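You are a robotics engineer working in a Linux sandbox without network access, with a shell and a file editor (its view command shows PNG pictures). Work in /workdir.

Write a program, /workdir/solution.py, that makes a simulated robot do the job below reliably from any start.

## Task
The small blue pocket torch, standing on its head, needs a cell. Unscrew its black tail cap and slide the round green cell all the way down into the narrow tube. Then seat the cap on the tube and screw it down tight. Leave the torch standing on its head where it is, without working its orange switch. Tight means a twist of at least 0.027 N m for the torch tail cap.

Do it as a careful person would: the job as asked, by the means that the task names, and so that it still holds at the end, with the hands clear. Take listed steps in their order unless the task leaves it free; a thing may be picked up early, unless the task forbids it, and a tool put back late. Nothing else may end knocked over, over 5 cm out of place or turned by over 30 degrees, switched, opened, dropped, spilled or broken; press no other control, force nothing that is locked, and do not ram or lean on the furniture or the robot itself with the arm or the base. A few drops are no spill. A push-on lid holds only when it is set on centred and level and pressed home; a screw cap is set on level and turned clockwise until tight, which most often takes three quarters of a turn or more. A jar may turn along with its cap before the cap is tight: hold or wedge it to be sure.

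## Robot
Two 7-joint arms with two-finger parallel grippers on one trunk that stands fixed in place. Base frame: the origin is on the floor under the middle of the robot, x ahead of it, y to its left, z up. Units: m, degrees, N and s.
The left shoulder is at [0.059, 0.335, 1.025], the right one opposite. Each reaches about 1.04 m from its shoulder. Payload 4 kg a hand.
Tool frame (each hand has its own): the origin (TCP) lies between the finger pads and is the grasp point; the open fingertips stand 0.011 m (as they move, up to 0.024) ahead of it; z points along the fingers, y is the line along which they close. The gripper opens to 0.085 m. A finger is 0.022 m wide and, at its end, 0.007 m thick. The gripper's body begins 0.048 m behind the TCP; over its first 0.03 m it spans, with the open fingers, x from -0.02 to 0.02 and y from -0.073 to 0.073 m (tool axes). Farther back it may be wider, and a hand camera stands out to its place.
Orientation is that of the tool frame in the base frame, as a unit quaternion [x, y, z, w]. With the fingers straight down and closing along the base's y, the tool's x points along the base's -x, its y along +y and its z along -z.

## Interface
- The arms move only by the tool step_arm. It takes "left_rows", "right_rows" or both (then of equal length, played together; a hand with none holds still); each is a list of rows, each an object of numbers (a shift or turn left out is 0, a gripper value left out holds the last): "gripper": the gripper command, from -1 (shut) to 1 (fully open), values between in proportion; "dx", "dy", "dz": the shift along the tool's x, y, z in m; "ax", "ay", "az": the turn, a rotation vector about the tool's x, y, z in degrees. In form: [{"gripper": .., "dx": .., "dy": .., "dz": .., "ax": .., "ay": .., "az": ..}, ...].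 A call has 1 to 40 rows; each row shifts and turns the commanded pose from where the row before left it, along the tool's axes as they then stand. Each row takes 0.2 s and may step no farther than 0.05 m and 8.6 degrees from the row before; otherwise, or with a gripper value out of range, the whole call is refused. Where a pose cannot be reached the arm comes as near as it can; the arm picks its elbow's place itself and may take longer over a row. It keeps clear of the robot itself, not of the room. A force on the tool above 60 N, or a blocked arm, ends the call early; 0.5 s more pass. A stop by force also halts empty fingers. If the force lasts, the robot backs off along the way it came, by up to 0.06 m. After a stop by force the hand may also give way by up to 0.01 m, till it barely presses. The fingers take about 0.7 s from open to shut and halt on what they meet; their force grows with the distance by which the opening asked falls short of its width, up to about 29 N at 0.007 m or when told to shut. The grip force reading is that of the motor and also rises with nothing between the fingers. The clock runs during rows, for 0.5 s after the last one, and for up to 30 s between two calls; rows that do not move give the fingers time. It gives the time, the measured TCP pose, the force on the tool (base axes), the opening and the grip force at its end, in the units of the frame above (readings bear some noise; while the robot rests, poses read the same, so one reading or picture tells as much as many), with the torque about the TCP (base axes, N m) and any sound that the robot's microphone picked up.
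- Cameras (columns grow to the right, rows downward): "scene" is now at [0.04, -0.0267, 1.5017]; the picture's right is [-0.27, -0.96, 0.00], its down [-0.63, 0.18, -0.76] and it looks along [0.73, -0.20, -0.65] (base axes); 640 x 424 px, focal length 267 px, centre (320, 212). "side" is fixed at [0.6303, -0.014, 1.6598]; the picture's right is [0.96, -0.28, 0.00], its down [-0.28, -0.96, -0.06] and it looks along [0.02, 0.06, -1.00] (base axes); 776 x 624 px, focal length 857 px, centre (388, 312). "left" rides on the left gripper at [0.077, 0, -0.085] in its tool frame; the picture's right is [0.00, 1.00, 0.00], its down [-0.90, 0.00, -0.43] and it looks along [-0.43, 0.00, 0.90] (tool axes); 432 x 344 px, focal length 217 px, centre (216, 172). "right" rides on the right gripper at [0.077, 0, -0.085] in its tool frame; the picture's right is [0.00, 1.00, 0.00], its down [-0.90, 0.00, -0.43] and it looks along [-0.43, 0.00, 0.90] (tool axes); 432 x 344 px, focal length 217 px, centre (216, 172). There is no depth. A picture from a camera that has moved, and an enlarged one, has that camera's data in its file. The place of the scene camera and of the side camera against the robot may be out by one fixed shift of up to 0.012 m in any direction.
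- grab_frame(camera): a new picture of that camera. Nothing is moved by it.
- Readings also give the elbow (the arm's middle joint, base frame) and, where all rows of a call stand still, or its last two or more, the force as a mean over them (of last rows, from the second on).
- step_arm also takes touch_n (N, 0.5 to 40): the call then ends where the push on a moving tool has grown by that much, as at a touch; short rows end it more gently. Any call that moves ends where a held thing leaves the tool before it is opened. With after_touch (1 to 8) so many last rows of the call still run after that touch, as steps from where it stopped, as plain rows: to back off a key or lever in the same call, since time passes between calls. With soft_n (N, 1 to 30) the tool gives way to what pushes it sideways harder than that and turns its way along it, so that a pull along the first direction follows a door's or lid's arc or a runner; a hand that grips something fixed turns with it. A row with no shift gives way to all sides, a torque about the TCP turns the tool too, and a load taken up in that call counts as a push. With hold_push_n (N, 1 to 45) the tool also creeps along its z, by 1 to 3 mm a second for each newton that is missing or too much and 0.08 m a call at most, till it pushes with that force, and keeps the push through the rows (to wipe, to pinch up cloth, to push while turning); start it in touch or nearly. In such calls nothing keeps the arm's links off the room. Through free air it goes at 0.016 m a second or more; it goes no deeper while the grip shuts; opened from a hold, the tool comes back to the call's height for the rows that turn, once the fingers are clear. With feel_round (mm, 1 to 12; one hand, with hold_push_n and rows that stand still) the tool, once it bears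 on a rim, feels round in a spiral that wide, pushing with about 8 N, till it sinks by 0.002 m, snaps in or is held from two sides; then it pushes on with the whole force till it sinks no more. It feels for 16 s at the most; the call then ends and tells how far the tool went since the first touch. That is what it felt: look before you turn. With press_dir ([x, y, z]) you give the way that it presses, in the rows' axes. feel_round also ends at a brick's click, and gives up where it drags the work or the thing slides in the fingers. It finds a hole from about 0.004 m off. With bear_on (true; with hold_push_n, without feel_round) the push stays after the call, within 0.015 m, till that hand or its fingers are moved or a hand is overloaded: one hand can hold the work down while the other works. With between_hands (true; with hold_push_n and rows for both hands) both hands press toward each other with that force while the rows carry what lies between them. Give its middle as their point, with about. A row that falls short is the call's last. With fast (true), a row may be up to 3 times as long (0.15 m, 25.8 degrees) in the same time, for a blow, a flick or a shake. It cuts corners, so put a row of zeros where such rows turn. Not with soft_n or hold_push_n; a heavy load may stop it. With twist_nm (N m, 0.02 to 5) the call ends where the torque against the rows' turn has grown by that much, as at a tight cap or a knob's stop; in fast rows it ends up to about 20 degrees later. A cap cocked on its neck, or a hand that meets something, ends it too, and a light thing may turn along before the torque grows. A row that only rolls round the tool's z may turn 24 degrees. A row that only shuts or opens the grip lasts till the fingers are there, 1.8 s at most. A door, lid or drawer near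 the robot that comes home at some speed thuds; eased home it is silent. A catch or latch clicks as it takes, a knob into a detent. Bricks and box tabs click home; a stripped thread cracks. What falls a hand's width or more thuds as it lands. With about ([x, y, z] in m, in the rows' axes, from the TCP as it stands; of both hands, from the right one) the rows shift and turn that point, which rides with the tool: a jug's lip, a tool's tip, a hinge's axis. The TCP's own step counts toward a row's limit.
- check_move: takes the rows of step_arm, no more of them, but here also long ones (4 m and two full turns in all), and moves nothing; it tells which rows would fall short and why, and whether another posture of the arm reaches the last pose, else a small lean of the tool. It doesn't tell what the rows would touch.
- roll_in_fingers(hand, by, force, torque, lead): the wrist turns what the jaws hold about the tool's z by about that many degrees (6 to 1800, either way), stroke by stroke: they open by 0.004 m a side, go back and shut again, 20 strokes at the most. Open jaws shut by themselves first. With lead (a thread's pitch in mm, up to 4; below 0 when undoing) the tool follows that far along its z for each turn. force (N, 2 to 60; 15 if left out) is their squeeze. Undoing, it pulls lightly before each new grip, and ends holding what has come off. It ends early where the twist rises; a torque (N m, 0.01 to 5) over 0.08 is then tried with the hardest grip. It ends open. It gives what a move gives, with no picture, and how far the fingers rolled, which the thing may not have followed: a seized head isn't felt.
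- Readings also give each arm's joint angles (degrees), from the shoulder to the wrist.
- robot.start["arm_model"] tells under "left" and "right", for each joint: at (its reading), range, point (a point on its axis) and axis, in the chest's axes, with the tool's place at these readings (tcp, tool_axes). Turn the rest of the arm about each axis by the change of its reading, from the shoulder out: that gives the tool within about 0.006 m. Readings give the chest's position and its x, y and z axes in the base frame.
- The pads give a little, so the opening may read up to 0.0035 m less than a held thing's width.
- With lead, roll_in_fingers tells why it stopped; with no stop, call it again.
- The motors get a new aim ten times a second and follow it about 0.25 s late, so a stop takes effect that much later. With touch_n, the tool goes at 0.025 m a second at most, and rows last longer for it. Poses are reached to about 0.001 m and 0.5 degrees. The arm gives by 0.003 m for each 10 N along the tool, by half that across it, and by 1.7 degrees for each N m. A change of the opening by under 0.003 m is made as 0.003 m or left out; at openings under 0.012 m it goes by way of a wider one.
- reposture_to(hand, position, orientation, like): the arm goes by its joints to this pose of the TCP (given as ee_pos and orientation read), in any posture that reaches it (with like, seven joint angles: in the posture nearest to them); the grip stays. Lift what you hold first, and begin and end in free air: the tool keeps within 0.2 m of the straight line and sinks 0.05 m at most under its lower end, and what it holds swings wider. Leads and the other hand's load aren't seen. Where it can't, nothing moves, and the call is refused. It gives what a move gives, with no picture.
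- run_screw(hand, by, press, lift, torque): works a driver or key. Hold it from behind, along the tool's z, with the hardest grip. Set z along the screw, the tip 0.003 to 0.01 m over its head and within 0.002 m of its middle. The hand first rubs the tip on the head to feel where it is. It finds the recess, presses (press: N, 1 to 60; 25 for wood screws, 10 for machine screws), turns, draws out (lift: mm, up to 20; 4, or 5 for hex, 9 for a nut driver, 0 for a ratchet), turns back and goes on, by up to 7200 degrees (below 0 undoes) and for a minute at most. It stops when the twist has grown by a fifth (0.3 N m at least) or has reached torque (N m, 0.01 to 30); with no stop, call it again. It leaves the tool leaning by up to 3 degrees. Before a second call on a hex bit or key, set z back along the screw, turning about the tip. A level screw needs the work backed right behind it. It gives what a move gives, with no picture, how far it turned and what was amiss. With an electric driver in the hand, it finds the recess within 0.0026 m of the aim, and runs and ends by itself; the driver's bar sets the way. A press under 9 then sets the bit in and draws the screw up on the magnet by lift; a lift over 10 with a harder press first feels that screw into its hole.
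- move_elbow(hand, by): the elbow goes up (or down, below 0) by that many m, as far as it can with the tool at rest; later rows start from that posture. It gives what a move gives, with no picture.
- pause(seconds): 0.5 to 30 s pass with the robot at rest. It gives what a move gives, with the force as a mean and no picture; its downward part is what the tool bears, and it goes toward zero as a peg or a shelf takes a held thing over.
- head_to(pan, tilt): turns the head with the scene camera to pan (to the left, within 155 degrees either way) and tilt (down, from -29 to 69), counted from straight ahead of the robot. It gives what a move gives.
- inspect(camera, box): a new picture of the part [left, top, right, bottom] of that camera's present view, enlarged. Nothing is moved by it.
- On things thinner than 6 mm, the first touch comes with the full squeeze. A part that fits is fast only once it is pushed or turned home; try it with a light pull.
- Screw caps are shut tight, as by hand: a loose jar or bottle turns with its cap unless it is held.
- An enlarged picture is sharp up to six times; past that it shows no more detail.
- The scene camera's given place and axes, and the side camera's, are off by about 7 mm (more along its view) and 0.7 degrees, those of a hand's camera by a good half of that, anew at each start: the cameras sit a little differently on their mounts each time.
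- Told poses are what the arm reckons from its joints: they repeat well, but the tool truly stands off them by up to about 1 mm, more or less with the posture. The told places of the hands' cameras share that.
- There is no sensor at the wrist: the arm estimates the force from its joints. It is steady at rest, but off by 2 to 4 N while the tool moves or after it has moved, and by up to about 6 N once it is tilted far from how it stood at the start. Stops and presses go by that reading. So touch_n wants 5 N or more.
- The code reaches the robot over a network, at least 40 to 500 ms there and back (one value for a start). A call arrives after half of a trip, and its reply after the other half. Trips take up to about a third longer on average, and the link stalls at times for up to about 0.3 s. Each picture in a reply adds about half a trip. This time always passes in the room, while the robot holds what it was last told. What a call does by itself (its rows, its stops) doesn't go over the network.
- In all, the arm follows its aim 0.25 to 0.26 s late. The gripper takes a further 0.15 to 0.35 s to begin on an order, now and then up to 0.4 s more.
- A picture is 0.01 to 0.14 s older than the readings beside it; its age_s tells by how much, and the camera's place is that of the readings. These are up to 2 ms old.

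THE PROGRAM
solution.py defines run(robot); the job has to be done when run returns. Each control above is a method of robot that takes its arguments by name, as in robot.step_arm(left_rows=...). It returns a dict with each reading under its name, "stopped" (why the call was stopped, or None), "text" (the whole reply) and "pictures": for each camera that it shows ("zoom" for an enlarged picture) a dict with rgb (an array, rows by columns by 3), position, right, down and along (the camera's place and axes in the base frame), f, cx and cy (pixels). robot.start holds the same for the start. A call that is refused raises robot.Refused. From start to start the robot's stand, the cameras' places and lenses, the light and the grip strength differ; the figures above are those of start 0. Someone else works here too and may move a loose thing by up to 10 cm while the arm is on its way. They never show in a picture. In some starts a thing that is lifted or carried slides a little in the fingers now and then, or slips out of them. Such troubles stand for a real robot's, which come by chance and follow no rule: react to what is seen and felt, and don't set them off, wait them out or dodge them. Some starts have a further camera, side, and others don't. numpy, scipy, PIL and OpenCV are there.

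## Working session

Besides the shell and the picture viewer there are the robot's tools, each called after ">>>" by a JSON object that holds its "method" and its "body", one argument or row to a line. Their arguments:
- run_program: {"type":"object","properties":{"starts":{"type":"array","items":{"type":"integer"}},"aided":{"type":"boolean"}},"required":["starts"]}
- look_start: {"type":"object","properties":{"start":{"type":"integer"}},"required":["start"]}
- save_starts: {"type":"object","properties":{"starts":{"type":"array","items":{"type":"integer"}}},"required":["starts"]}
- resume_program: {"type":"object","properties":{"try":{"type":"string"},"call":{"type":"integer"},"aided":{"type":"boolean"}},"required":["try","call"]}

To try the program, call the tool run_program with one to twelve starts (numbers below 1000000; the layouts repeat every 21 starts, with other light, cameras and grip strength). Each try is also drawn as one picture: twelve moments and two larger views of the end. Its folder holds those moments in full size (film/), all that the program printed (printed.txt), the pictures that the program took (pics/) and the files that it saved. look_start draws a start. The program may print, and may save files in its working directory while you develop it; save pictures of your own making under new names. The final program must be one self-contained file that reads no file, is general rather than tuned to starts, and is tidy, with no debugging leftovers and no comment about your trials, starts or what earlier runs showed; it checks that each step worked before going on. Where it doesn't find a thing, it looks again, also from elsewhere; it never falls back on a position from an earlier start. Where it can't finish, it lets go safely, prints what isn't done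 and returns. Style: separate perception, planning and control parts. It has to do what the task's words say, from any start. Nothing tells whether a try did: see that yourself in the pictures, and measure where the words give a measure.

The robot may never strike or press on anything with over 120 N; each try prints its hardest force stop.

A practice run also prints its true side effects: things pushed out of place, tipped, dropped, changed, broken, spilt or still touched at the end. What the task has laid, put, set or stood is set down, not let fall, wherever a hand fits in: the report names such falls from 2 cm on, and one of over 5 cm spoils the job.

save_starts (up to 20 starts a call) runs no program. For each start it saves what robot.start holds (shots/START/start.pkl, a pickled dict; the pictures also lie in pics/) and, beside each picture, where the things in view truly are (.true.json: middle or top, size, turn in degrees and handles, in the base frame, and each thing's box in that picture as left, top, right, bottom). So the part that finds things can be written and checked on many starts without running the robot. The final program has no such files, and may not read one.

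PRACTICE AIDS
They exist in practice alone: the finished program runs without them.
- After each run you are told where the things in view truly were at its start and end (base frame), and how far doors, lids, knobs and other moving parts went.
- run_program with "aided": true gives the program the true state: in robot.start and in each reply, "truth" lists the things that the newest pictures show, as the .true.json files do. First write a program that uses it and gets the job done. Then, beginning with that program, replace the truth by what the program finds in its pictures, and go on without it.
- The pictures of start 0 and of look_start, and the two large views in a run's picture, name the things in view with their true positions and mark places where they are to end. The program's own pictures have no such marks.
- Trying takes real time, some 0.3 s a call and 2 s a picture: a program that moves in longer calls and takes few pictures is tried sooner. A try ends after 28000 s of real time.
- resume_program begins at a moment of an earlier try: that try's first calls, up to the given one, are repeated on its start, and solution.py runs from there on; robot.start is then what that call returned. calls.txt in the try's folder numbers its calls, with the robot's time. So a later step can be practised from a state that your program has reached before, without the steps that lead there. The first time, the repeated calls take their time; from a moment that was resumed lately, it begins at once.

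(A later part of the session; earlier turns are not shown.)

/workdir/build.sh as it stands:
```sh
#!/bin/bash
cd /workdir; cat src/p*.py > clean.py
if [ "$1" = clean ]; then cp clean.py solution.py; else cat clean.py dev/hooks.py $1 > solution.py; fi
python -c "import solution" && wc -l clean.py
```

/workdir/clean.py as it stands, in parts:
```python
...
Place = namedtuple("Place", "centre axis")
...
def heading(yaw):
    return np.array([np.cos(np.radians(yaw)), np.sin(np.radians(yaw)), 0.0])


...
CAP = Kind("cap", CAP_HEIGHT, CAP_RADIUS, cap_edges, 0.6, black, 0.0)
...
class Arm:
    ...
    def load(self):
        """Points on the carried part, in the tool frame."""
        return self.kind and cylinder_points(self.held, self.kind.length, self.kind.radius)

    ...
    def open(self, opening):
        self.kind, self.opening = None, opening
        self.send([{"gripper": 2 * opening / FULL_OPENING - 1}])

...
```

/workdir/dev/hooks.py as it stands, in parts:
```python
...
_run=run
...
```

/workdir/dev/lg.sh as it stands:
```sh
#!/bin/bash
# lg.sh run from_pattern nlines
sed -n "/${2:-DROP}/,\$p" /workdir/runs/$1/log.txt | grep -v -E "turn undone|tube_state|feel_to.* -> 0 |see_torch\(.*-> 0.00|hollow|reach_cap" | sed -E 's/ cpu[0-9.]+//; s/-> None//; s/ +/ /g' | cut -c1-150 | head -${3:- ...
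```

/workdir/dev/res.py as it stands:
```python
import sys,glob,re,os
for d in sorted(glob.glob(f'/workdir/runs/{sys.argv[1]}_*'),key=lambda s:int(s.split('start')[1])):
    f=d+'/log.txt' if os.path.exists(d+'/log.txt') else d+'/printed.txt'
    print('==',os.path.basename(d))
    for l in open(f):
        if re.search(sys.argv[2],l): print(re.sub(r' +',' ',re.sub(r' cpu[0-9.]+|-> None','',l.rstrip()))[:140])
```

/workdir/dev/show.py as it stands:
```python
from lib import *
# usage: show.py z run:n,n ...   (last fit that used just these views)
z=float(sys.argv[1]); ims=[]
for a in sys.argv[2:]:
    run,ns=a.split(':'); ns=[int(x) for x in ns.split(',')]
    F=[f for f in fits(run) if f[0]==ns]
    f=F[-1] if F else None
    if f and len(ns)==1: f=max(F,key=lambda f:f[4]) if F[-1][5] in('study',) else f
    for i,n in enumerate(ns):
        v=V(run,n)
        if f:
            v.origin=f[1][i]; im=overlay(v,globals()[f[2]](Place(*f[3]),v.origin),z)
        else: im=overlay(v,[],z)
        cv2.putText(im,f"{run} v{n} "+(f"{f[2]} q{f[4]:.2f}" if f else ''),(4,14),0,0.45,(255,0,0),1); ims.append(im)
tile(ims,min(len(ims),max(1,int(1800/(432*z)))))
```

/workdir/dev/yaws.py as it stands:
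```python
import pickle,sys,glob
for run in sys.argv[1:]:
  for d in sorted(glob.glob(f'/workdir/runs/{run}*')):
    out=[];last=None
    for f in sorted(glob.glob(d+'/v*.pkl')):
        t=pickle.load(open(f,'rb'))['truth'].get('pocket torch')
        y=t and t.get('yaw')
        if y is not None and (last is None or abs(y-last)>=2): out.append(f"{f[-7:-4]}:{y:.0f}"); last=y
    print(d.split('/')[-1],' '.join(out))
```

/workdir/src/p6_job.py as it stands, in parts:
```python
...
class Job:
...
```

```bash
cd /workdir && ls runs/029_start14 | grep -v '^v0' ; sed -n 84,100p runs/029_start14/calls.txt; python - <<'E'
import pickle
for n in (12,13,16,20,21,22,25,26,27,28,29,30,31):
    d=pickle.load(open(f'/workdir/runs/029_start14/v{n:03d}.pkl','rb'))
    t=d['truth']; print(n,[(k[:12],v['centre'],v.get('yaw'),v.get('tilt')) for k,v in t.items() if k in('pocket torch','torch tail cap','rechargeable cell')], d['arms']['left'][0][0].round(4))
E
cd dev && python show.py 1 029_start14:25,26 029_start14:27,28
```

```text
calls.txt
film
film.png
fits.pkl
log.txt
pics
printed.txt
solution.py
84 127.2 s step_arm
85 127.5 s check_move
86 129.9 s step_arm
87 130.2 s inspect
88 130.7 s inspect
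89 131.6 s inspect
90 133.4 s step_arm
91 134.8 s step_arm
92 136.2 s step_arm
93 137.6 s step_arm
94 137.9 s inspect
95 138.4 s inspect
96 139.0 s check_move
97 140.3 s step_arm
98 140.6 s inspect
99 141.8 s step_arm
100 143.6 s step_arm
12 [('pocket torch', [0.73, 0.05, 0.798], -90.0, 0), ('rechargeable', [0.71, -0.1, 0.767], 90.0, 0), ('torch tail c', [0.73, 0.05, 0.844], -90.0, 0)] [0.7268 0.0613 0.8215]
13 [('pocket torch', [0.73, 0.05, 0.798], -90.0, 0), ('rechargeable', [0.71, -0.1, 0.767], 90.0, 0), ('torch tail c', [0.73, 0.05, 0.844], -90.0, 0)] [0.7268 0.0613 0.8215]
16 [('pocket torch', [0.73, 0.05, 0.798], -90.0, 0), ('rechargeable', [0.71, -0.1, 0.767], 90.0, 0), ('torch tail c', [0.718, -0.02, 0.768], -76.0, 0)] [0.7265 0.0614 0.8211]
20 [('pocket torch', [0.73, 0.05, 0.798], -90.0, 0), ('rechargeable', [0.73, 0.05, 0.872], -75.0, 90), ('torch tail c', [0.718, -0.02, 0.768], -76.0, 0)] [0.7268 0.0615 0.8211]
21 [('pocket torch', [0.73, 0.05, 0.798], -90.0, 0), ('rechargeable', [0.731, 0.05, 0.815], -110.0, 90), ('torch tail c', [0.718, -0.02, 0.768], -76.0, 0)] [0.7268 0.0614 0.8212]
22 [('pocket torch', [0.73, 0.05, 0.798], -89.0, 0), ('rechargeable', [0.731, 0.05, 0.815], -110.0, 90), ('torch tail c', [0.718, -0.02, 0.768], -76.0, 0)] [0.7268 0.0615 0.8211]
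25 [('pocket torch', [0.73, 0.05, 0.798], -89.0, 0), ('rechargeable', [0.731, 0.05, 0.815], -116.0, 90), ('torch tail c', [0.723, 0.025, 0.856], -75.0, 0)] [0.7268 0.0616 0.8212]
26 [('pocket torch', [0.73, 0.05, 0.798], -89.0, 0), ('rechargeable', [0.731, 0.05, 0.815], -115.0, 90), ('torch tail c', [0.723, 0.025, 0.856], -75.0, 0)] [0.7267 0.0615 0.8212]
27 [('pocket torch', [0.731, 0.05, 0.798], -78.0, 0), ('rechargeable', [0.73, 0.051, 0.815], -126.0, 90), ('torch tail c', [0.731, 0.05, 0.846], -75.0, 0)] [0.7267 0.0615 0.8212]
28 [('pocket torch', [0.731, 0.05, 0.798], -78.0, 0), ('rechargeable', [0.73, 0.051, 0.815], -125.0, 90), ('torch tail c', [0.731, 0.05, 0.847], -75.0, 0)] [0.7275 0.0617 0.8217]
29 [('pocket torch', [0.731, 0.05, 0.798], -78.0, 0), ('rechargeable', [0.731, 0.051, 0.815], -124.0, 90), ('torch tail c', [0.731, 0.05, 0.847], -75.0, 0)] [0.7275 0.0617 0.8217]
30 [('pocket torch', [0.73, 0.05, 0.798], -78.0, 0), ('rechargeable', [0.73, 0.051, 0.815], -90.0, 90), ('torch tail c', [0.73, 0.05, 0.845], -14.0, 0)] [0.7275 0.0617 0.8217]
31 [('pocket torch', [0.73, 0.05, 0.798], -78.0, 0), ('rechargeable', [0.73, 0.051, 0.815], -91.0, 90), ('torch tail c', [0.73, 0.05, 0.845], -14.0, 0)] [0.7271 0.0614 0.8213]
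```

View /workdir/viz/m.png

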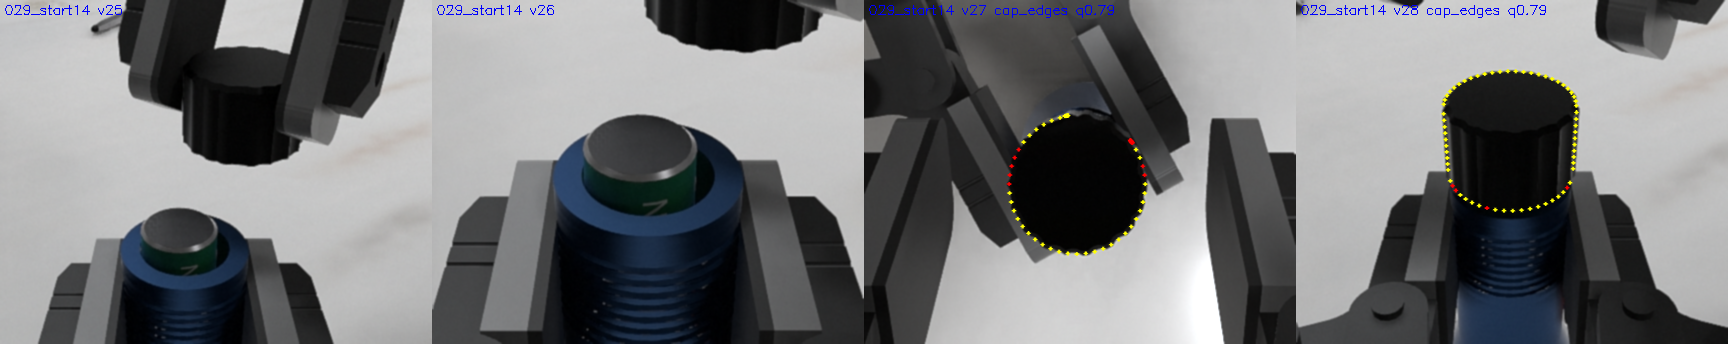

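```bash
cd /workdir && for r in 029_start20 028_start9; do echo == $r; grep -E "study|Setback|search\(|view_from" runs/$r/log.txt | sed -E 's/ cpu[0-9.]+//; s/-> None//; s/ +/ /g; s/ el .*//' | cut -c1-150 | head -16; done; cat runs/029_start20/printed.txt | tail -5 | cut -c1-400
```

```text
== 029_start20
 4.4 view_from(right [742.7 45.3 789.8] 0.25 90)
 8.2 view_from(right [ 691.4 -119.9 759.8] 0.36 0)
 9.8 view_from(right [691.4 -9.9 759.8] 0.36 0)
 9.8 study(right cell [ 711.6 -106.4 766.8]) -> True [ 711.9 -102. 766.8] ax(y-90 t90.0) T [ 710. -100. 767.] y90.0 t0 v8
 70.6 study(right cap [719.4 -18.5 767.1]) -> True [720.8 -20. 768.1] ax(y0 t0.0) T [719. -21. 768.] y-77.0 t0 v15
 74.2 study(right cell [ 711.9 -102. 766.8]) -> False None T [ 646. -162. 767.] y-161.0 t71 v18
Setback: the cell wasn't where it had been.
 79.9 view_from(right [ 711.9 -102. 760.1] 0.3 0)
 79.9 study(right cell [ 651.5 -160.4 767.1]) -> True [ 648.8 -161.6 767.1] ax(y19 t90.0) T [ 646. -162. 767.] y-161.0 t71 v21
 79.9 search(cell) v21
 83.2 study(right cell [ 648.8 -161.6 767.1]) -> True [ 647.2 -161.7 767.1] ax(y19 t90.0) T [ 646. -162. 767.] y-161.0 t71 v22
 95.6 study(right cell [628.4 -9.7 767. ]) -> True [630.4 -8.8 767.1] ax(y-90 t90.0) T [630. -9. 767.] y90.0 t54 v23
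 102.6 study(right cell [630.4 -8.8 767.1]) -> True [630.7 -8.7 767.1] ax(y-90 t90.0) T [630. -9. 767.] y90.0 t54 v24
 130.2 study(right cap [720.8 -20. 768.1]) -> True [720.7 -20.7 768.1] ax(y0 t0.0) T [719. -21. 768.] y-77.0 t0 v33
== 028_start9
 6.5 view_from(right [754.6 106.7 804.4] 0.25 90)
 11.4 view_from(right [693.7 -69.9 757.8] 0.36 0)
 13.8 view_from(right [693.7 40.1 757.8] 0.36 0)
 13.8 study(right cell [710. -57.6 764.8]) -> True [713. -53.9 764.8] ax(y-90 t90.0) T [710. -50. 767.] y90.0 t0 v8
 90.6 study(right cap [718.1 31.3 767.1]) -> True [718.7 30.3 768.1] ax(y0 t0.0) T [717. 30. 768.] y-75.0 t0 v15
 94.7 study(right cell [713. -53.9 764.8]) -> False None T [752. 20. 767.] y-166.0 t176 v18
Setback: the cell wasn't where it had been.
 101.1 view_from(right [713. -53.9 760.1] 0.3 0)
 101.1 study(right cell [760.1 21.5 767.1]) -> True [754.3 20.2 767.1] ax(y15 t90.0) T [752. 20. 767.] y-166.0 t176 v21
 101.1 search(cell) v21
 104.9 study(right cell [754.3 20.2 767.1]) -> True [753.8 21.2 767.1] ax(y13 t90.0) T [752. 20. 767.] y-166.0 t176 v22
 118.4 study(right cell [626.4 40.3 766.1]) -> True [625.2 39. 767.1] ax(y-44 t90.0) T [624. 39. 767.] y135.0 t172 v23
 125.9 study(right cell [625.2 39. 767.1]) -> True [626. 39.4 767.1] ax(y-45 t90.0) T [624. 39. 767.] y135.0 t172 v24
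 158.6 study(right cap [718.7 30.3 768.1]) -> True [718.1 30.5 768.1] ax(y0 t0.0) T [717. 31. 768.] y-75.0 t0 v31
1 setbacks; The cell is in and the cap is tight.
```

```bash
cd /workdir && cat > dev/moved.py <<'E'

# ---- dev scenario: the belief about the torch and the parked cap is spoilt, as if they had been moved
def scenario(robot):
    rng=np.random.default_rng(int(abs(robot.start['right_ee_pos'][0]*1e4+robot.start['left_ee_pos'][1]*7e4)))
    todo={'torch':1,'cap':1}
    st=Job.steady_torch
    def steady(s):
        if todo['torch']:
            todo['torch']=0
            d=rng.uniform(0.05,0.1)*heading(rng.uniform(-20,200)); s.mouth=s.mouth+d; print('   FAKE torch',d*1000)
        st(s)
    Job.steady_torch=steady
    sc=Job.seat_cap
    def seat(s):
        if todo['cap'] and CAP in s.loose:
            todo['cap']=0
            p=s.loose[CAP]; d=rng.uniform(0.05,0.1)*heading(rng.uniform(-180,0))
            s.loose[CAP]=Place(p.centre+d,p.axis); s.lost_at[CAP]=p.centre+d; print('   FAKE cap',d*1000)
        sc(s)
    Job.seat_cap=seat
    _run(robot)
E
./build.sh dev/moved.py
```

```text
1594 clean.py
```

>>> {"method": "run_program", "body": {
  "starts": [0,1,2,5],
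  "aided": true
}}

```text
start 0: the program ran to its end; ended at 233 s after 197 calls; force stops 0; side effects: none; picture: runs/030_start0/film.png
truly, at the start (base frame, m): pocket torch middle [0.73, 0.1, 0.798], turned -90.0 degrees; rechargeable cell middle [0.71, -0.05, 0.767], turned 90.0 degrees; pocket torch tube top [0.73, 0.1, 0.79], turned -90.0 degrees; torch tail cap middle [0.73, 0.1, 0.844], turned -90.0 degrees; pocket torch switch middle [0.715, 0.1, 0.802], slid to -0.0 (shut 0.0, open 0.006)
truly, at the end (base frame, m): pocket torch middle [0.73, 0.101, 0.798], turned -95.0 degrees; rechargeable cell middle [0.73, 0.101, 0.815], turned 161.0 degrees; pocket torch tube top [0.73, 0.101, 0.79], turned -95.0 degrees; torch tail cap middle [0.73, 0.101, 0.844], turned -78.0 degrees; pocket torch switch middle [0.715, 0.102, 0.802], slid to -0.0 (shut 0.0, open 0.006); stylus middle [0.87, -0.301, 0.764], turned 75.0 degrees; torch reflector middle [0.961, -0.157, 0.777], turned -58.0 degrees; cell tester sliding contact middle [0.94, 0.495, 0.79], slid to 0.0 (shut 0.0, open 0.012); treble knob middle [0.899, 0.152, 0.771], turned to 50.0 degrees (shut -135.0, open 135.0); cell tester middle [0.96, 0.455, 0.776], turned -90.0 degrees; bass knob middle [0.904, 0.133, 0.771], turned to -0.0 degrees (shut -135.0, open 135.0); black lamp wire middle [0.989, -0.137, 0.782]; sponge middle [0.72, 0.7, 0.776]; red clip jaw middle [0.98, -0.079, 0.767], turned to -0.0 degrees (shut 0.0, open 14.0); yellow lamp wire middle [0.995, -0.147, 0.779]; red clip middle [0.979, -0.079, 0.764], turned 164.0 degrees
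truly, parts that move: pocket torch switch slides from 0 (shut) to 6 (open) mm: -0 at the start, -0 to -0 on the way, -0 at the end; bass knob turns from -135 (shut) to 135 (open) degrees: -0 at the start, -0 to -0 on the way, -0 at the end; volume knob turns from 0 (shut) to 270 (open) degrees: 70 at the start, 70 to 70 on the way, 70 at the end; treble knob turns from -135 (shut) to 135 (open) degrees: 50 at the start, 50 to 50 on the way, 50 at the end; red clip jaw turns from 0 (shut) to 14 (open) degrees: -0 at the start, -0 to -0 on the way, -0 at the end; cell tester sliding contact slides from 0 (shut) to 12 (open) mm: 0 at the start, 0 to 0 on the way, 0 at the end; small black clip jaw turns from 0 (shut) to 14 (open) degrees: -0 at the start, -0 to -0 on the way, -0 at the end
3 setbacks; The cell is in and the cap is tight.

start 1: the program ran to its end; ended at 234 s after 186 calls; force stops 0; side effects: none; picture: runs/030_start1/film.png
truly, at the start (base frame, m): pocket torch middle [0.68, 0.1, 0.798], turned -90.0 degrees; rechargeable cell middle [0.66, -0.05, 0.767], turned 90.0 degrees; pocket torch tube top [0.68, 0.1, 0.79], turned -90.0 degrees; torch tail cap middle [0.68, 0.1, 0.844], turned -90.0 degrees; pocket torch switch middle [0.665, 0.1, 0.802], slid to -0.0 (shut 0.0, open 0.006)
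truly, at the end (base frame, m): pocket torch middle [0.68, 0.1, 0.798], turned -89.0 degrees; rechargeable cell middle [0.679, 0.1, 0.815], turned 161.0 degrees; pocket torch tube top [0.68, 0.1, 0.79], turned -89.0 degrees; torch tail cap middle [0.68, 0.1, 0.844], turned -73.0 degrees; pocket torch switch middle [0.665, 0.099, 0.802], slid to -0.0 (shut 0.0, open 0.006); stylus middle [0.82, -0.301, 0.764], turned 75.0 degrees; torch reflector middle [0.911, -0.157, 0.777], turned -58.0 degrees; cell tester sliding contact middle [0.89, 0.495, 0.79], slid to 0.0 (shut 0.0, open 0.012); treble knob middle [0.849, 0.152, 0.771], turned to 50.0 degrees (shut -135.0, open 135.0); cell tester middle [0.91, 0.455, 0.776], turned -90.0 degrees; bass knob middle [0.854, 0.133, 0.771], turned to -0.0 degrees (shut -135.0, open 135.0); black lamp wire middle [0.939, -0.137, 0.782]; sponge middle [0.67, 0.7, 0.776]; red clip jaw middle [0.93, -0.079, 0.767], turned to -0.0 degrees (shut 0.0, open 14.0); yellow lamp wire middle [0.945, -0.147, 0.779]; red clip middle [0.929, -0.079, 0.764], turned 164.0 degrees
truly, parts that move: pocket torch switch slides from 0 (shut) to 6 (open) mm: -0 at the start, -0 to -0 on the way, -0 at the end; bass knob turns from -135 (shut) to 135 (open) degrees: -0 at the start, -0 to -0 on the way, -0 at the end; treble knob turns from -135 (shut) to 135 (open) degrees: 50 at the start, 50 to 50 on the way, 50 at the end; volume knob turns from 0 (shut) to 270 (open) degrees: 70 at the start, 70 to 70 on the way, 70 at the end; red clip jaw turns from 0 (shut) to 14 (open) degrees: -0 at the start, -0 to -0 on the way, -0 at the end; cell tester sliding contact slides from 0 (shut) to 12 (open) mm: 0 at the start, 0 to 0 on the way, 0 at the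 end; small black clip jaw turns from 0 (shut) to 14 (open) degrees: -0 at the start, -0 to -0 on the way, -0 at the end
2 setbacks; The cell is in and the cap is tight.

start 2: the program ran to its end; ended at 203 s after 189 calls; force stops 0; side effects: none; picture: runs/030_start2/film.png
truly, at the start (base frame, m): pocket torch middle [0.73, 0.05, 0.798], turned -90.0 degrees; rechargeable cell middle [0.71, -0.1, 0.767], turned 90.0 degrees; pocket torch tube top [0.73, 0.05, 0.79], turned -90.0 degrees; torch tail cap middle [0.73, 0.05, 0.844], turned -90.0 degrees
truly, at the end (base frame, m): pocket torch middle [0.73, 0.05, 0.798], turned -88.0 degrees; rechargeable cell middle [0.73, 0.05, 0.815], turned 165.0 degrees; pocket torch tube top [0.73, 0.05, 0.79], turned -88.0 degrees; torch tail cap middle [0.73, 0.05, 0.844], turned -75.0 degrees; pocket torch switch middle [0.715, 0.049, 0.802], slid to -0.0 (shut 0.0, open 0.006); stylus middle [0.87, -0.351, 0.764], turned 75.0 degrees; torch reflector middle [0.961, -0.207, 0.777], turned -58.0 degrees; cell tester sliding contact middle [0.94, 0.445, 0.79], slid to 0.0 (shut 0.0, open 0.012); treble knob middle [0.899, 0.102, 0.771], turned to 50.0 degrees (shut -135.0, open 135.0); cell tester middle [0.96, 0.405, 0.776], turned -90.0 degrees; bass knob middle [0.904, 0.083, 0.771], turned to -0.0 degrees (shut -135.0, open 135.0); black lamp wire middle [0.989, -0.187, 0.782]; sponge middle [0.72, 0.65, 0.776]; red clip jaw middle [0.98, -0.129, 0.767], turned to -0.0 degrees (shut 0.0, open 14.0); yellow lamp wire middle [0.995, -0.197, 0.779]; red lamp wire middle [0.998, -0.2, 0.781]
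truly, parts that move: pocket torch switch slides from 0 (shut) to 6 (open) mm: -0 at the start, -0 to -0 on the way, -0 at the end; bass knob turns from -135 (shut) to 135 (open) degrees: -0 at the start, -0 to -0 on the way, -0 at the end; volume knob turns from 0 (shut) to 270 (open) degrees: 70 at the start, 70 to 70 on the way, 70 at the end; treble knob turns from -135 (shut) to 135 (open) degrees: 50 at the start, 50 to 50 on the way, 50 at the end; red clip jaw turns from 0 (shut) to 14 (open) degrees: -0 at the start, -0 to -0 on the way, -0 at the end; small black clip jaw turns from 0 (shut) to 14 (open) degrees: -0 at the start, -0 to -0 on the way, -0 at the end; cell tester sliding contact slides from 0 (shut) to 12 (open) mm: 0 at the start, 0 to 0 on the way, 0 at the end
2 setbacks; The cell is in and the cap is tight.

start 5: the program ran to its end; ended at 213 s after 184 calls; force stops 0; side effects: none; picture: runs/030_start5/film.png
truly, at the start (base frame, m): pocket torch middle [0.73, 0.05, 0.798], turned -90.0 degrees; rechargeable cell middle [0.71, -0.1, 0.767], turned 90.0 degrees; pocket torch tube top [0.73, 0.05, 0.79], turned -90.0 degrees; torch tail cap middle [0.73, 0.05, 0.844], turned -90.0 degrees; pocket torch switch middle [0.715, 0.05, 0.802], slid to -0.0 (shut 0.0, open 0.006)
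truly, at the end (base frame, m): pocket torch middle [0.73, 0.05, 0.798], turned -83.0 degrees; rechargeable cell middle [0.73, 0.051, 0.815], turned 123.0 degrees; pocket torch tube top [0.73, 0.05, 0.79], turned -83.0 degrees; torch tail cap middle [0.73, 0.05, 0.844], turned -69.0 degrees; pocket torch switch middle [0.715, 0.048, 0.802], slid to -0.0 (shut 0.0, open 0.006); stylus middle [0.87, -0.35, 0.764], turned 75.0 degrees; torch reflector middle [0.961, -0.207, 0.777], turned -58.0 degrees; cell tester sliding contact middle [0.94, 0.445, 0.79], slid to 0.0 (shut 0.0, open 0.012); treble knob middle [0.899, 0.102, 0.771], turned to 50.0 degrees (shut -135.0, open 135.0); cell tester middle [0.96, 0.405, 0.776], turned -90.0 degrees; bass knob middle [0.904, 0.083, 0.771], turned to -0.0 degrees (shut -135.0, open 135.0); black lamp wire middle [0.989, -0.187, 0.782]; red clip jaw middle [0.98, -0.128, 0.767], turned to -0.0 degrees (shut 0.0, open 14.0); yellow lamp wire middle [0.995, -0.197, 0.779]; sponge middle [0.72, 0.65, 0.776]; red clip middle [0.979, -0.129, 0.764], turned 164.0 degrees
truly, parts that move: pocket torch switch slides from 0 (shut) to 6 (open) mm: -0 at the start, -0 to -0 on the way, -0 at the end; bass knob turns from -135 (shut) to 135 (open) degrees: -0 at the start, -0 to -0 on the way, -0 at the end; volume knob turns from 0 (shut) to 270 (open) degrees: 70 at the start, 70 to 70 on the way, 70 at the end; treble knob turns from -135 (shut) to 135 (open) degrees: 50 at the start, 50 to 50 on the way, 50 at the end; red clip jaw turns from 0 (shut) to 14 (open) degrees: -0 at the start, -0 to -0 on the way, -0 at the end; small black clip jaw turns from 0 (shut) to 14 (open) degrees: -0 at the start, -0 to -0 on the way, -0 at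 the end; cell tester sliding contact slides from 0 (shut) to 12 (open) mm: 0 at the start, 0 to 0 on the way, 0 at the end
2 setbacks; The cell is in and the cap is tight.
```

```bash
cd /workdir && for s in 0 1 2 5; do echo == $s; grep -E "FAKE|Setback|search\(|release" runs/030_start$s/log.txt | sed -E 's/ cpu[0-9.]+//; s/-> None//; s/ +/ /g; s/ el .*//' | cut -c1-150 | head -16; done; python dev/yaws.py 030; grep "turn undone" runs/030_start0/log.txt | cut -c1-120; grep "turn undone" runs/030_start5/log.txt | cut -c1-120
```

```text
== 0
 FAKE torch [-54.1 -18.3 0. ]
Setback: the torch had moved.
Setback: the cell slipped out of the fingers.
 103.8 search(cell) v22
 FAKE cap [ 81.1 -40.6 0. ]
Setback: the cap wasn't where it had been.
 141.2 search(cap) v33
 229.6 release_torch() v64
== 1
 FAKE torch [-47.8 71.2 0. ]
Setback: the torch had moved.
 FAKE cap [-55.9 -7.9 0. ]
Setback: the cap wasn't where it had been.
 134.0 search(cap) v29
 230.9 release_torch() v62
== 2
 FAKE torch [19.7 61.3 0. ]
Setback: the torch had moved.
 FAKE cap [-33.8 -45.1 0. ]
Setback: the cap wasn't where it had been.
 119.1 search(cap) v31
 200.1 release_torch() v64
== 5
 FAKE torch [-59.4 49.3 0. ]
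Setback: the torch had moved.
 FAKE cap [-53.9 -10.2 0. ]
Setback: the cap wasn't where it had been.
 120.3 search(cap) v29
 209.3 release_torch() v62
030_start0 001:-90 043:-88 061:-95
030_start1 001:-90
030_start2 001:-90 039:-88
030_start5 001:-90 034:-88 037:-83
 199.0   turn undone 60 ph 0.5/0.06 area 7.1 w 0.0252 tq -0.1 0.37 T -89.0 cap -12.0 v42
 200.6   turn undone 51 ph 8.6/0.12 area 6.9 w 0.0252 tq -0.08 0.35 T -88.0 cap -21.0 v44
 202.1   turn undone 41 ph -0.4/0.03 area 7.2 w 0.0252 tq -0.06 0.34 T -88.0 cap -31.0 v46
 203.7   turn undone 32 ph 8.0/0.12 area 7.3 w 0.0252 tq -0.13 0.34 T -88.0 cap -40.0 v48
 205.2   turn undone 22 ph -1.9/0.08 area 7.6 w 0.0252 tq -0.01 0.15 T -88.0 cap -49.0 v50
 206.7   turn undone 13 ph 8.1/0.06 area 7.0 w 0.0252 tq -0.12 0.11 T -88.0 cap -58.0 v52
 208.2   turn undone 4 ph -3.1/0.08 area 7.3 w 0.0252 tq -0.02 0.18 T -88.0 cap -68.0 v54
 209.8   turn undone -6 ph -5.3/0.05 area 6.8 w 0.0248 tq 0.11 0.15 T -89.0 cap -71.0 v56
 211.3   turn undone -15 ph -5.3/0.02 area 7.5 w 0.0248 tq -0.05 0.12 T -89.0 cap -72.0 v58
 217.4   turn undone -15 ph -2.8/0.09 area 7.9 w 0.0248 tq -0.07 0.24 T -88.0 cap -71.0 v60
 219.7   turn undone -24 ph 8.6/0.18 area 16.1 w 0.0248 tq 0.19 0.09 T -95.0 cap -78.0 v62
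 178.0   turn undone 60 ph -0.9/0.09 area 3.1 w 0.0253 tq -0.17 -0.43 T -83.0 cap -13.0 v38
 179.5   turn undone 51 ph 7.9/0.09 area 3.1 w 0.0253 tq -0.14 -0.57 T -83.0 cap -22.0 v40
 181.0   turn undone 41 ph -0.7/0.11 area 3.6 w 0.0253 tq -0.21 -0.38 T -83.0 cap -31.0 v42
 182.5   turn undone 32 ph 7.5/0.13 area 2.8 w 0.0253 tq -0.06 -0.36 T -83.0 cap -41.0 v44
 184.1   turn undone 22 ph -2.0/0.12 area 3.4 w 0.0253 tq -0.16 -0.26 T -83.0 cap -50.0 v46
 185.6   turn undone 13 ph 6.3/0.08 area 3.2 w 0.0253 tq -0.19 -0.28 T -83.0 cap -60.0 v48
 187.1   turn undone 4 ph -4.0/0.09 area 3.4 w 0.0253 tq -0.2 -0.32 T -83.0 cap -69.0 v50
 188.8   turn undone -6 ph -4.9/0.07 area 3.4 w 0.025 tq 0.06 -0.29 T -84.0 cap -70.0 v52
 190.4   turn undone -15 ph -5.3/0.03 area 3.0 w 0.0253 tq 0.05 -0.34 T -84.0 cap -70.0 v54
 196.7   turn undone -15 ph -1.3/0.14 area 4.2 w 0.025 tq -0.1 -0.1 T -83.0 cap -69.0 v56
 198.2   turn undone -24 ph -1.5/0.12 area 3.1 w 0.0253 tq -0.03 -0.3 T -84.0 cap -70.0 v58
 199.8   turn undone -34 ph -0.8/0.13 area 2.8 w 0.025 tq -0.07 -0.22 T -83.0 cap -70.0 v60
```

```bash
cd /workdir && ./build.sh dev/chaos.py; python dev/res.py 028 'slipped|slid|study\(right (cell|cap).*False' | cut -c1-160;  python dev/res.py 029 'slipped|slid|left the' | cut -c1-160
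```

```text
1594 clean.py
== 028_start9
 94.7 study(right cell [713. -53.9 764.8]) -> False None T [752. 20. 767.] y-166.0 t176 v18
== 028_start11
Setback: the cell has slid too far in the fingers.
Setback: the cell has slid too far in the fingers.
== 028_start12
Setback: the cell has slid too far in the fingers.
Setback: the cell slipped out of the fingers.
== 028_start13
Setback: the cell has slid too far in the fingers.
== 029_start14
== 029_start15
== 029_start16
 stopped: stopped in row 7 (right hand): the held thing left the tool; the commanded pose is now the measured one
Setback: the cell slipped out of the fingers.
== 029_start17
== 029_start18
== 029_start19
 stopped: stopped in row 6 (right hand): the held thing left the tool; the commanded pose is now the measured one
Setback: the cap slipped out of the fingers.
== 029_start20
== 029_start21
```

>>> {"method": "run_program", "body": {
  "starts": [3,4,6,7],
  "aided": true
}}

```text
start 3: the program ran to its end; ended at 462 s after 329 calls; force stops 0; side effects: none; picture: runs/031_start3/film.png
truly, at the start (base frame, m): pocket torch middle [0.73, 0.1, 0.798], turned -90.0 degrees; rechargeable cell middle [0.71, -0.05, 0.767], turned 90.0 degrees; pocket torch tube top [0.73, 0.1, 0.79], turned -90.0 degrees; torch tail cap middle [0.73, 0.1, 0.844], turned -90.0 degrees; pocket torch switch middle [0.715, 0.1, 0.802], slid to -0.0 (shut 0.0, open 0.006)
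truly, at the end (base frame, m): pocket torch middle [0.73, 0.1, 0.798], turned -87.0 degrees; rechargeable cell middle [0.73, 0.098, 0.815], turned -124.0 degrees; pocket torch tube top [0.73, 0.1, 0.79], turned -87.0 degrees; torch tail cap middle [0.73, 0.1, 0.844], turned 65.0 degrees; pocket torch switch middle [0.715, 0.099, 0.802], slid to -0.0 (shut 0.0, open 0.006); stylus middle [0.87, -0.301, 0.764], turned 75.0 degrees; torch reflector middle [0.961, -0.157, 0.777], turned -58.0 degrees; cell tester sliding contact middle [0.94, 0.495, 0.79], slid to 0.0 (shut 0.0, open 0.012); treble knob middle [0.899, 0.152, 0.771], turned to 50.0 degrees (shut -135.0, open 135.0); cell tester middle [0.96, 0.455, 0.776], turned -90.0 degrees; bass knob middle [0.904, 0.133, 0.771], turned to -0.0 degrees (shut -135.0, open 135.0); black lamp wire middle [0.989, -0.137, 0.782]; sponge middle [0.72, 0.7, 0.776]; red clip jaw middle [0.98, -0.079, 0.767], turned to -0.0 degrees (shut 0.0, open 14.0); yellow lamp wire middle [0.995, -0.147, 0.779]; red lamp wire middle [0.998, -0.15, 0.781]
truly, parts that move: pocket torch switch slides from 0 (shut) to 6 (open) mm: -0 at the start, -0 to -0 on the way, -0 at the end; bass knob turns from -135 (shut) to 135 (open) degrees: -0 at the start, -0 to -0 on the way, -0 at the end; treble knob turns from -135 (shut) to 135 (open) degrees: 50 at the start, 50 to 50 on the way, 50 at the end; volume knob turns from 0 (shut) to 270 (open) degrees: 70 at the start, 70 to 70 on the way, 70 at the end; red clip jaw turns from 0 (shut) to 14 (open) degrees: -0 at the start, -0 to -0 on the way, -0 at the end; small black clip jaw turns from 0 (shut) to 14 (open) degrees: -0 at the start, -0 to -0 on the way, -0 at the end; cell tester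 sliding contact slides from 0 (shut) to 12 (open) mm: 0 at the start, 0 to 0 on the way, 0 at the end; tail cap spring slides from 0 (shut) to 2 (open) mm: -0 at the start, -0 to -0 on the way, -0 at the end
4 setbacks; The cell is in and the cap is tight.

start 4: the program ran to its end; ended at 368 s after 305 calls; force stops 0; side effects: none; picture: runs/031_start4/film.png
truly, at the start (base frame, m): pocket torch middle [0.68, 0.1, 0.798], turned -90.0 degrees; rechargeable cell middle [0.66, -0.05, 0.767], turned 90.0 degrees; pocket torch tube top [0.68, 0.1, 0.79], turned -90.0 degrees; torch tail cap middle [0.68, 0.1, 0.844], turned -90.0 degrees; pocket torch switch middle [0.665, 0.1, 0.802], slid to -0.0 (shut 0.0, open 0.006); stylus middle [0.82, -0.301, 0.764], turned 75.0 degrees
truly, at the end (base frame, m): pocket torch middle [0.681, 0.1, 0.798], turned -87.0 degrees; rechargeable cell middle [0.68, 0.101, 0.815], turned 107.0 degrees; pocket torch tube top [0.681, 0.1, 0.79], turned -87.0 degrees; torch tail cap middle [0.681, 0.1, 0.844], turned 160.0 degrees; pocket torch switch middle [0.665, 0.099, 0.802], slid to -0.0 (shut 0.0, open 0.006); stylus middle [0.82, -0.301, 0.764], turned 75.0 degrees; torch reflector middle [0.911, -0.157, 0.777], turned -58.0 degrees; cell tester sliding contact middle [0.89, 0.495, 0.79], slid to 0.0 (shut 0.0, open 0.012); treble knob middle [0.849, 0.152, 0.771], turned to 50.0 degrees (shut -135.0, open 135.0); cell tester middle [0.91, 0.455, 0.776], turned -90.0 degrees; bass knob middle [0.854, 0.133, 0.771], turned to -0.0 degrees (shut -135.0, open 135.0); black lamp wire middle [0.939, -0.137, 0.782]; red clip jaw middle [0.93, -0.079, 0.767], turned to -0.0 degrees (shut 0.0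, open 14.0); sponge middle [0.67, 0.7, 0.776]; yellow lamp wire middle [0.945, -0.147, 0.779]; red clip middle [0.929, -0.079, 0.764], turned 164.0 degrees
truly, parts that move: pocket torch switch slides from 0 (shut) to 6 (open) mm: -0 at the start, -0 to -0 on the way, -0 at the end; bass knob turns from -135 (shut) to 135 (open) degrees: -0 at the start, -0 to -0 on the way, -0 at the end; treble knob turns from -135 (shut) to 135 (open) degrees: 50 at the start, 50 to 50 on the way, 50 at the end; volume knob turns from 0 (shut) to 270 (open) degrees: 70 at the start, 70 to 70 on the way, 70 at the end; red clip jaw turns from 0 (shut) to 14 (open) degrees: -0 at the start, -0 to -0 on the way, -0 at the end; small black clip jaw turns from 0 (shut) to 14 (open) degrees: -0 at the start, -0 to -0 on the way, -0 at the end; cell tester sliding contact slides from 0 (shut) to 12 (open) mm: 0 at the start, 0 to 0 on the way, 0 at the end; tail cap spring slides from 0 (shut) to 2 (open) mm: -0 at the start, -0 to -0 on the way, -0 at the end
4 setbacks; The cell is in and the cap is tight.

start 6: the program ran to its end; ended at 436 s after 332 calls; force stops 0; side effects: none; picture: runs/031_start6/film.png
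truly, at the start (base frame, m): pocket torch middle [0.73, 0.1, 0.798], turned -90.0 degrees; rechargeable cell middle [0.71, -0.05, 0.767], turned 90.0 degrees; pocket torch tube top [0.73, 0.1, 0.79], turned -90.0 degrees; torch tail cap middle [0.73, 0.1, 0.844], turned -90.0 degrees
truly, at the end (base frame, m): pocket torch middle [0.73, 0.1, 0.798], turned -89.0 degrees; rechargeable cell middle [0.633, 0.079, 0.785], turned -89.0 degrees; pocket torch tube top [0.73, 0.1, 0.79], turned -89.0 degrees; torch tail cap middle [0.718, 0.032, 0.768], turned -74.0 degrees; pocket torch switch middle [0.715, 0.099, 0.802], slid to -0.0 (shut 0.0, open 0.006); stylus middle [0.87, -0.301, 0.764], turned 75.0 degrees; torch reflector middle [0.961, -0.157, 0.777], turned -58.0 degrees; cell tester sliding contact middle [0.94, 0.495, 0.79], slid to 0.0 (shut 0.0, open 0.012); treble knob middle [0.899, 0.152, 0.771], turned to 50.0 degrees (shut -135.0, open 135.0); cell tester middle [0.96, 0.455, 0.776], turned -90.0 degrees; bass knob middle [0.904, 0.133, 0.771], turned to -0.0 degrees (shut -135.0, open 135.0); black lamp wire middle [0.989, -0.137, 0.782]; red clip jaw middle [0.98, -0.079, 0.767], turned to -0.0 degrees (shut 0.0, open 14.0); sponge middle [0.72, 0.7, 0.776]; yellow lamp wire middle [0.995, -0.147, 0.779]; red lamp wire middle [0.998, -0.15, 0.781]
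truly, parts that move: pocket torch switch slides from 0 (shut) to 6 (open) mm: -0 at the start, -0 to -0 on the way, -0 at the end; volume knob turns from 0 (shut) to 270 (open) degrees: 70 at the start, 70 to 70 on the way, 70 at the end; bass knob turns from -135 (shut) to 135 (open) degrees: -0 at the start, -0 to -0 on the way, -0 at the end; treble knob turns from -135 (shut) to 135 (open) degrees: 50 at the start, 50 to 50 on the way, 50 at the end; red clip jaw turns from 0 (shut) to 14 (open) degrees: -0 at the start, -0 to -0 on the way, -0 at the end; small black clip jaw turns from 0 (shut) to 14 (open) degrees: -0 at the start, -0 to -0 on the way, -0 at the end; cell tester sliding contact slides from 0 (shut) to 12 (open) mm: 0 at the start, 0 to 0 on the way, 0 at the end
7 setbacks; Not done: put the cell in, screw the cap on.

start 7: the program ran to its end; ended at 423 s after 341 calls; force stops 0; side effects: none; picture: runs/031_start7/film.png
truly, at the start (base frame, m): pocket torch middle [0.68, 0.1, 0.798], turned -90.0 degrees; rechargeable cell middle [0.66, -0.05, 0.767], turned 90.0 degrees; pocket torch tube top [0.68, 0.1, 0.79], turned -90.0 degrees; torch tail cap middle [0.68, 0.1, 0.844], turned -90.0 degrees
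truly, at the end (base frame, m): pocket torch middle [0.679, 0.101, 0.798], turned -83.0 degrees; rechargeable cell middle [0.68, 0.1, 0.815], turned -135.0 degrees; pocket torch tube top [0.679, 0.101, 0.79], turned -83.0 degrees; torch tail cap middle [0.679, 0.101, 0.844], turned -67.0 degrees; pocket torch switch middle [0.664, 0.099, 0.802], slid to -0.0 (shut 0.0, open 0.006); stylus middle [0.82, -0.3, 0.764], turned 75.0 degrees; torch reflector middle [0.911, -0.157, 0.777], turned -58.0 degrees; treble knob middle [0.849, 0.152, 0.771], turned to 50.0 degrees (shut -135.0, open 135.0); cell tester middle [0.91, 0.455, 0.776], turned -90.0 degrees; bass knob middle [0.854, 0.133, 0.771], turned to -0.0 degrees (shut -135.0, open 135.0); black lamp wire middle [0.939, -0.137, 0.782]; red clip jaw middle [0.93, -0.078, 0.767], turned to -0.0 degrees (shut 0.0, open 14.0); sponge middle [0.67, 0.7, 0.776]; yellow lamp wire middle [0.945, -0.147, 0.779]; red clip middle [0.929, -0.079, 0.764], turned 164.0 degrees; red lamp wire middle [0.948, -0.15, 0.781]
truly, parts that move: pocket torch switch slides from 0 (shut) to 6 (open) mm: -0 at the start, -0 to -0 on the way, -0 at the end; bass knob turns from -135 (shut) to 135 (open) degrees: -0 at the start, -0 to -0 on the way, -0 at the end; volume knob turns from 0 (shut) to 270 (open) degrees: 70 at the start, 70 to 70 on the way, 70 at the end; treble knob turns from -135 (shut) to 135 (open) degrees: 50 at the start, 50 to 50 on the way, 50 at the end; red clip jaw turns from 0 (shut) to 14 (open) degrees: -0 at the start, -0 to -0 on the way, -0 at the end; small black clip jaw turns from 0 (shut) to 14 (open) degrees: -0 at the start, -0 to -0 on the way, -0 at the end; phone power button slides from 0 (shut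) to 0 (open) mm: -0 at the start, -0 to -0 on the way, -0 at the end; phone volume down button slides from 0 (shut) to 0 (open) mm: -0 at the start, -0 to -0 on the way, -0 at the end
5 setbacks; The cell is in and the cap is tight.
```

```bash
cd /workdir && dev/lg.sh 031_start6 DROP 90 | grep -v register | cut -c1-140
```

```text
 DROP cell [636. 79.2 822.3] ax(y-159 t15.1)
Setback: dropped on purpose.
 127.0 view_from(right [636. 79.2 759.7] 0.3 0) el 1.10 1.35 R[38, 83, -46, 45, 46] v20
 127.0 study(right cell [898.4 48. 766.7]) -> False None T [633. 79. 785.] y-89.0 t90 v23
 131.9 view_from(right [636. 79.2 759.7] 0.3 70) el 1.10 1.38 R[22, 92, -33, 32, 105] v23
 131.9 study(right cell [644.7 74.6 766.7]) -> False None T [633. 79. 785.] y-89.0 t90 v25
 131.9 study(right cell [643.6 76.7 766.7]) -> False None T [633. 79. 785.] y-89.0 t90 v27
 131.9 study(right cell [899.7 46.9 766.7]) -> False None T [633. 79. 785.] y-89.0 t90 v28
 138.9 release_torch() v28
 145.9 view_from(right [730.7 99.3 759.7] 0.3 0) el 1.38 1.28 R[38, 58, -46, 56, 39] L[19, 85, -54, 71, 109] v28
 145.9 study(right cell [896.6 47.7 766.7]) -> False None T [633. 79. 785.] y-89.0 t90 v31
 150.9 view_from(right [636. 79.2 759.7] 0.3 -70) el 1.38 1.34 R[49, 88, -60, 49, -8] L[19, 85, -54, 71, 109] v31
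 150.9 study(right cell [633.3 89.1 766.7]) -> True [634.6 79.3 784.7] ax(y0 t0.0) T [633. 79. 785.] y-89.0 t90 v33
 150.9 search(cell) v33
 170.9 study(right cell [634.6 79.3 784.7]) -> False None T [633. 79. 785.] y-89.0 t90 v38
 170.9 pick_up(right cell G(y75 p30 w0.014 c0.15)) -> EXC v38
Setback: the cell wasn't where it had been.
 177.2 view_from(right [634. 77.3 760. ] 0.3 0) el 1.10 1.35 R[39, 84, -47, 44, 46] v39
 177.2 study(right cell [897.6 47.8 767. ]) -> False None T [633. 79. 785.] y-89.0 t90 v42
 182.2 view_from(right [634. 77.3 760. ] 0.3 70) el 1.10 1.38 R[22, 92, -32, 33, 104] v42
 182.2 study(right cell [644.5 75.3 767. ]) -> False None T [633. 79. 785.] y-89.0 t90 v44
 182.2 study(right cell [644.1 77.2 767. ]) -> False None T [633. 79. 785.] y-89.0 t90 v46
 182.2 study(right cell [899.4 47. 767. ]) -> False None T [633. 79. 785.] y-89.0 t90 v47
 189.2 release_torch() v47
 196.1 view_from(right [730.8 99.9 760. ] 0.3 0) el 1.38 1.29 R[39, 59, -48, 56, 40] L[19, 85, -54, 71, 109] v47
 196.1 study(right cell [896.1 48.3 767. ]) -> False None T [633. 79. 785.] y-89.0 t90 v50
 201.0 view_from(right [634. 77.3 760. ] 0.3 -70) el 1.38 1.34 R[49, 88, -61, 49, -8] L[19, 85, -54, 71, 109] v50
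 201.0 study(right cell [633.3 89.2 767. ]) -> True [634.4 79.5 785. ] ax(y0 t0.0) T [633. 79. 785.] y-89.0 t90 v52
 201.0 search(cell) v52
 220.8 study(right cell [634.4 79.5 785. ]) -> False None T [633. 79. 785.] y-89.0 t90 v57
 220.8 pick_up(right cell G(y75 p30 w0.014 c0.15)) -> EXC v57
Setback: the cell wasn't where it had been.
 227.3 view_from(right [634.4 79.5 759.9] 0.3 0) el 1.10 1.35 R[40, 83, -48, 45, 47] v58
 227.3 study(right cell [897.3 48.1 766.9]) -> False None T [633. 79. 785.] y-89.0 t90 v61
 232.3 view_from(right [634.4 79.5 759.9] 0.3 70) el 1.10 1.37 R[23, 92, -33, 33, 104] v61
 232.3 study(right cell [644.6 74.9 766.9]) -> False None T [633. 79. 785.] y-89.0 t90 v63
 232.3 study(right cell [643.8 76.5 766.9]) -> False None T [633. 79. 785.] y-89.0 t90 v65
 232.3 study(right cell [899.6 46.7 766.9]) -> False None T [633. 79. 785.] y-89.0 t90 v66
 239.3 release_torch() v66
 245.4 view_from(right [731.1 100. 759.9] 0.3 0) el 1.37 1.28 R[39, 58, -48, 56, 40] L[19, 86, -55, 71, 110] v66
 245.4 study(right cell [896.3 48. 766.9]) -> False None T [633. 79. 785.] y-89.0 t90 v69
 250.4 view_from(right [634.4 79.5 759.9] 0.3 -70) el 1.37 1.34 R[49, 88, -61, 49, -8] L[19, 86, -55, 71, 110] v69
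 250.4 study(right cell [632.4 89. 766.9]) -> True [634.4 79.6 784.9] ax(y0 t0.0) T [633. 79. 785.] y-89.0 t90 v71
 250.4 search(cell) v71
 269.5 study(right cell [634.4 79.6 784.9]) -> False None T [633. 79. 785.] y-89.0 t90 v76
 269.5 pick_up(right cell G(y75 p30 w0.014 c0.15)) -> EXC v76
Setback: the cell wasn't where it had been.
 275.9 view_from(right [633.5 77.6 760. ] 0.3 0) el 1.10 1.35 R[40, 84, -48, 45, 47] v77
 275.9 study(right cell [897.3 48. 767. ]) -> False None T [633. 79. 785.] y-89.0 t90 v80
 280.9 view_from(right [633.5 77.6 760. ] 0.3 70) el 1.10 1.38 R[25, 93, -34, 33, 105] v80
 280.9 study(right cell [644.6 75. 767. ]) -> False None T [633. 79. 785.] y-89.0 t90 v82
 280.9 study(right cell [644.1 75.3 767. ]) -> False None T [633. 79. 785.] y-89.0 t90 v84
 280.9 study(right cell [898.3 46.7 767. ]) -> False None T [633. 79. 785.] y-89.0 t90 v85
 287.9 release_torch() v85
 294.8 view_from(right [731.3 99.8 760. ] 0.3 0) el 1.38 1.28 R[39, 58, -48, 56, 40] L[18, 85, -54, 70, 109] v85
 294.8 study(right cell [896.7 48.3 767. ]) -> False None T [633. 79. 785.] y-89.0 t90 v88
 299.8 view_from(right [633.5 77.6 760. ] 0.3 -70) el 1.38 1.34 R[50, 88, -61, 50, -8] L[18, 85, -54, 70, 109] v88
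 299.8 study(right cell [633.2 89.5 767. ]) -> True [634.4 79.6 785. ] ax(y0 t0.0) T [633. 79. 785.] y-89.0 t90 v90
 299.8 search(cell) v90
 320.3 study(right cell [634.4 79.6 785. ]) -> False None T [633. 79. 785.] y-89.0 t90 v95
 320.3 pick_up(right cell G(y75 p30 w0.014 c0.15)) -> EXC v95
Setback: the cell wasn't where it had been.
 326.7 view_from(right [633.9 77.5 759.7] 0.3 0) el 1.09 1.35 R[42, 84, -50, 46, 48] v96
 326.7 study(right cell [897.4 47.9 766.7]) -> False None T [633. 79. 785.] y-89.0 t90 v99
 331.7 view_from(right [633.9 77.5 759.7] 0.3 70) el 1.09 1.38 R[25, 93, -35, 33, 106] v99
 331.7 study(right cell [644.9 75.1 766.7]) -> False None T [633. 79. 785.] y-89.0 t90 v101
 331.7 study(right cell [644.2 76.6 766.7]) -> False None T [633. 79. 785.] y-89.0 t90 v103
 331.7 study(right cell [898.6 47.3 766.7]) -> False None T [633. 79. 785.] y-89.0 t90 v104
 338.7 release_torch() v104
 345.6 view_from(right [731.2 100. 759.7] 0.3 0) el 1.37 1.28 R[41, 58, -49, 58, 40] L[18, 85, -54, 71, 109] v104
 345.6 study(right cell [897.1 48.4 766.7]) -> False None T [633. 79. 785.] y-89.0 t90 v107
 350.6 view_from(right [633.9 77.5 759.7] 0.3 -70) el 1.37 1.33 R[51, 88, -62, 50, -8] L[18, 85, -54, 71, 109] v107
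 350.6 study(right cell [632.8 89.2 766.7]) -> True [634.5 79.5 784.7] ax(y0 t0.0) T [633. 79. 785.] y-89.0 t90 v109
 350.6 search(cell) v109
 370.9 study(right cell [634.5 79.5 784.7]) -> False None T [633. 79. 785.] y-89.0 t90 v114
 370.9 pick_up(right cell G(y75 p30 w0.014 c0.15)) -> EXC v114
Setback: the cell wasn't where it had been.
 377.4 view_from(right [634.5 79.5 759.9] 0.3 0) el 1.10 1.34 R[43, 84, -50, 46, 48] v115
 377.4 study(right cell [897.7 48.1 766.9]) -> False None T [633. 79. 785.] y-89.0 t90 v118
 382.4 view_from(right [634.5 79.5 759.9] 0.3 70) el 1.10 1.37 R[26, 92, -35, 34, 106] v118
 382.4 study(right cell [644.7 74.9 766.9]) -> False None T [633. 79. 785.] y-89.0 t90 v120
 382.4 study(right cell [644.1 76.2 766.9]) -> False None T [633. 79. 785.] y-89.0 t90 v122
 382.4 study(right cell [898.2 46.7 766.9]) -> False None T [633. 79. 785.] y-89.0 t90 v123
 390.1 release_torch() v123
```

```bash
cd /workdir/dev && cat show.py | head -40; python show.py 1 031_start6:21,22,25,27 031_start6:33,38,57,76
```

```text
from lib import *
# usage: show.py z run:n,n ...   (last fit that used just these views)
z=float(sys.argv[1]); ims=[]
for a in sys.argv[2:]:
    run,ns=a.split(':'); ns=[int(x) for x in ns.split(',')]
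    F=[f for f in fits(run) if f[0]==ns]
    f=F[-1] if F else None
    if f and len(ns)==1: f=max(F,key=lambda f:f[4]) if F[-1][5] in('study',) else f
    for i,n in enumerate(ns):
        v=V(run,n)
        if f:
            v.origin=f[1][i]; im=overlay(v,globals()[f[2]](Place(*f[3]),v.origin),z)
        else: im=overlay(v,[],z)
        cv2.putText(im,f"{run} v{n} "+(f"{f[2]} q{f[4]:.2f}" if f else ''),(4,14),0,0.45,(255,0,0),1); ims.append(im)
tile(ims,min(len(ims),max(1,int(1800/(432*z)))))
```

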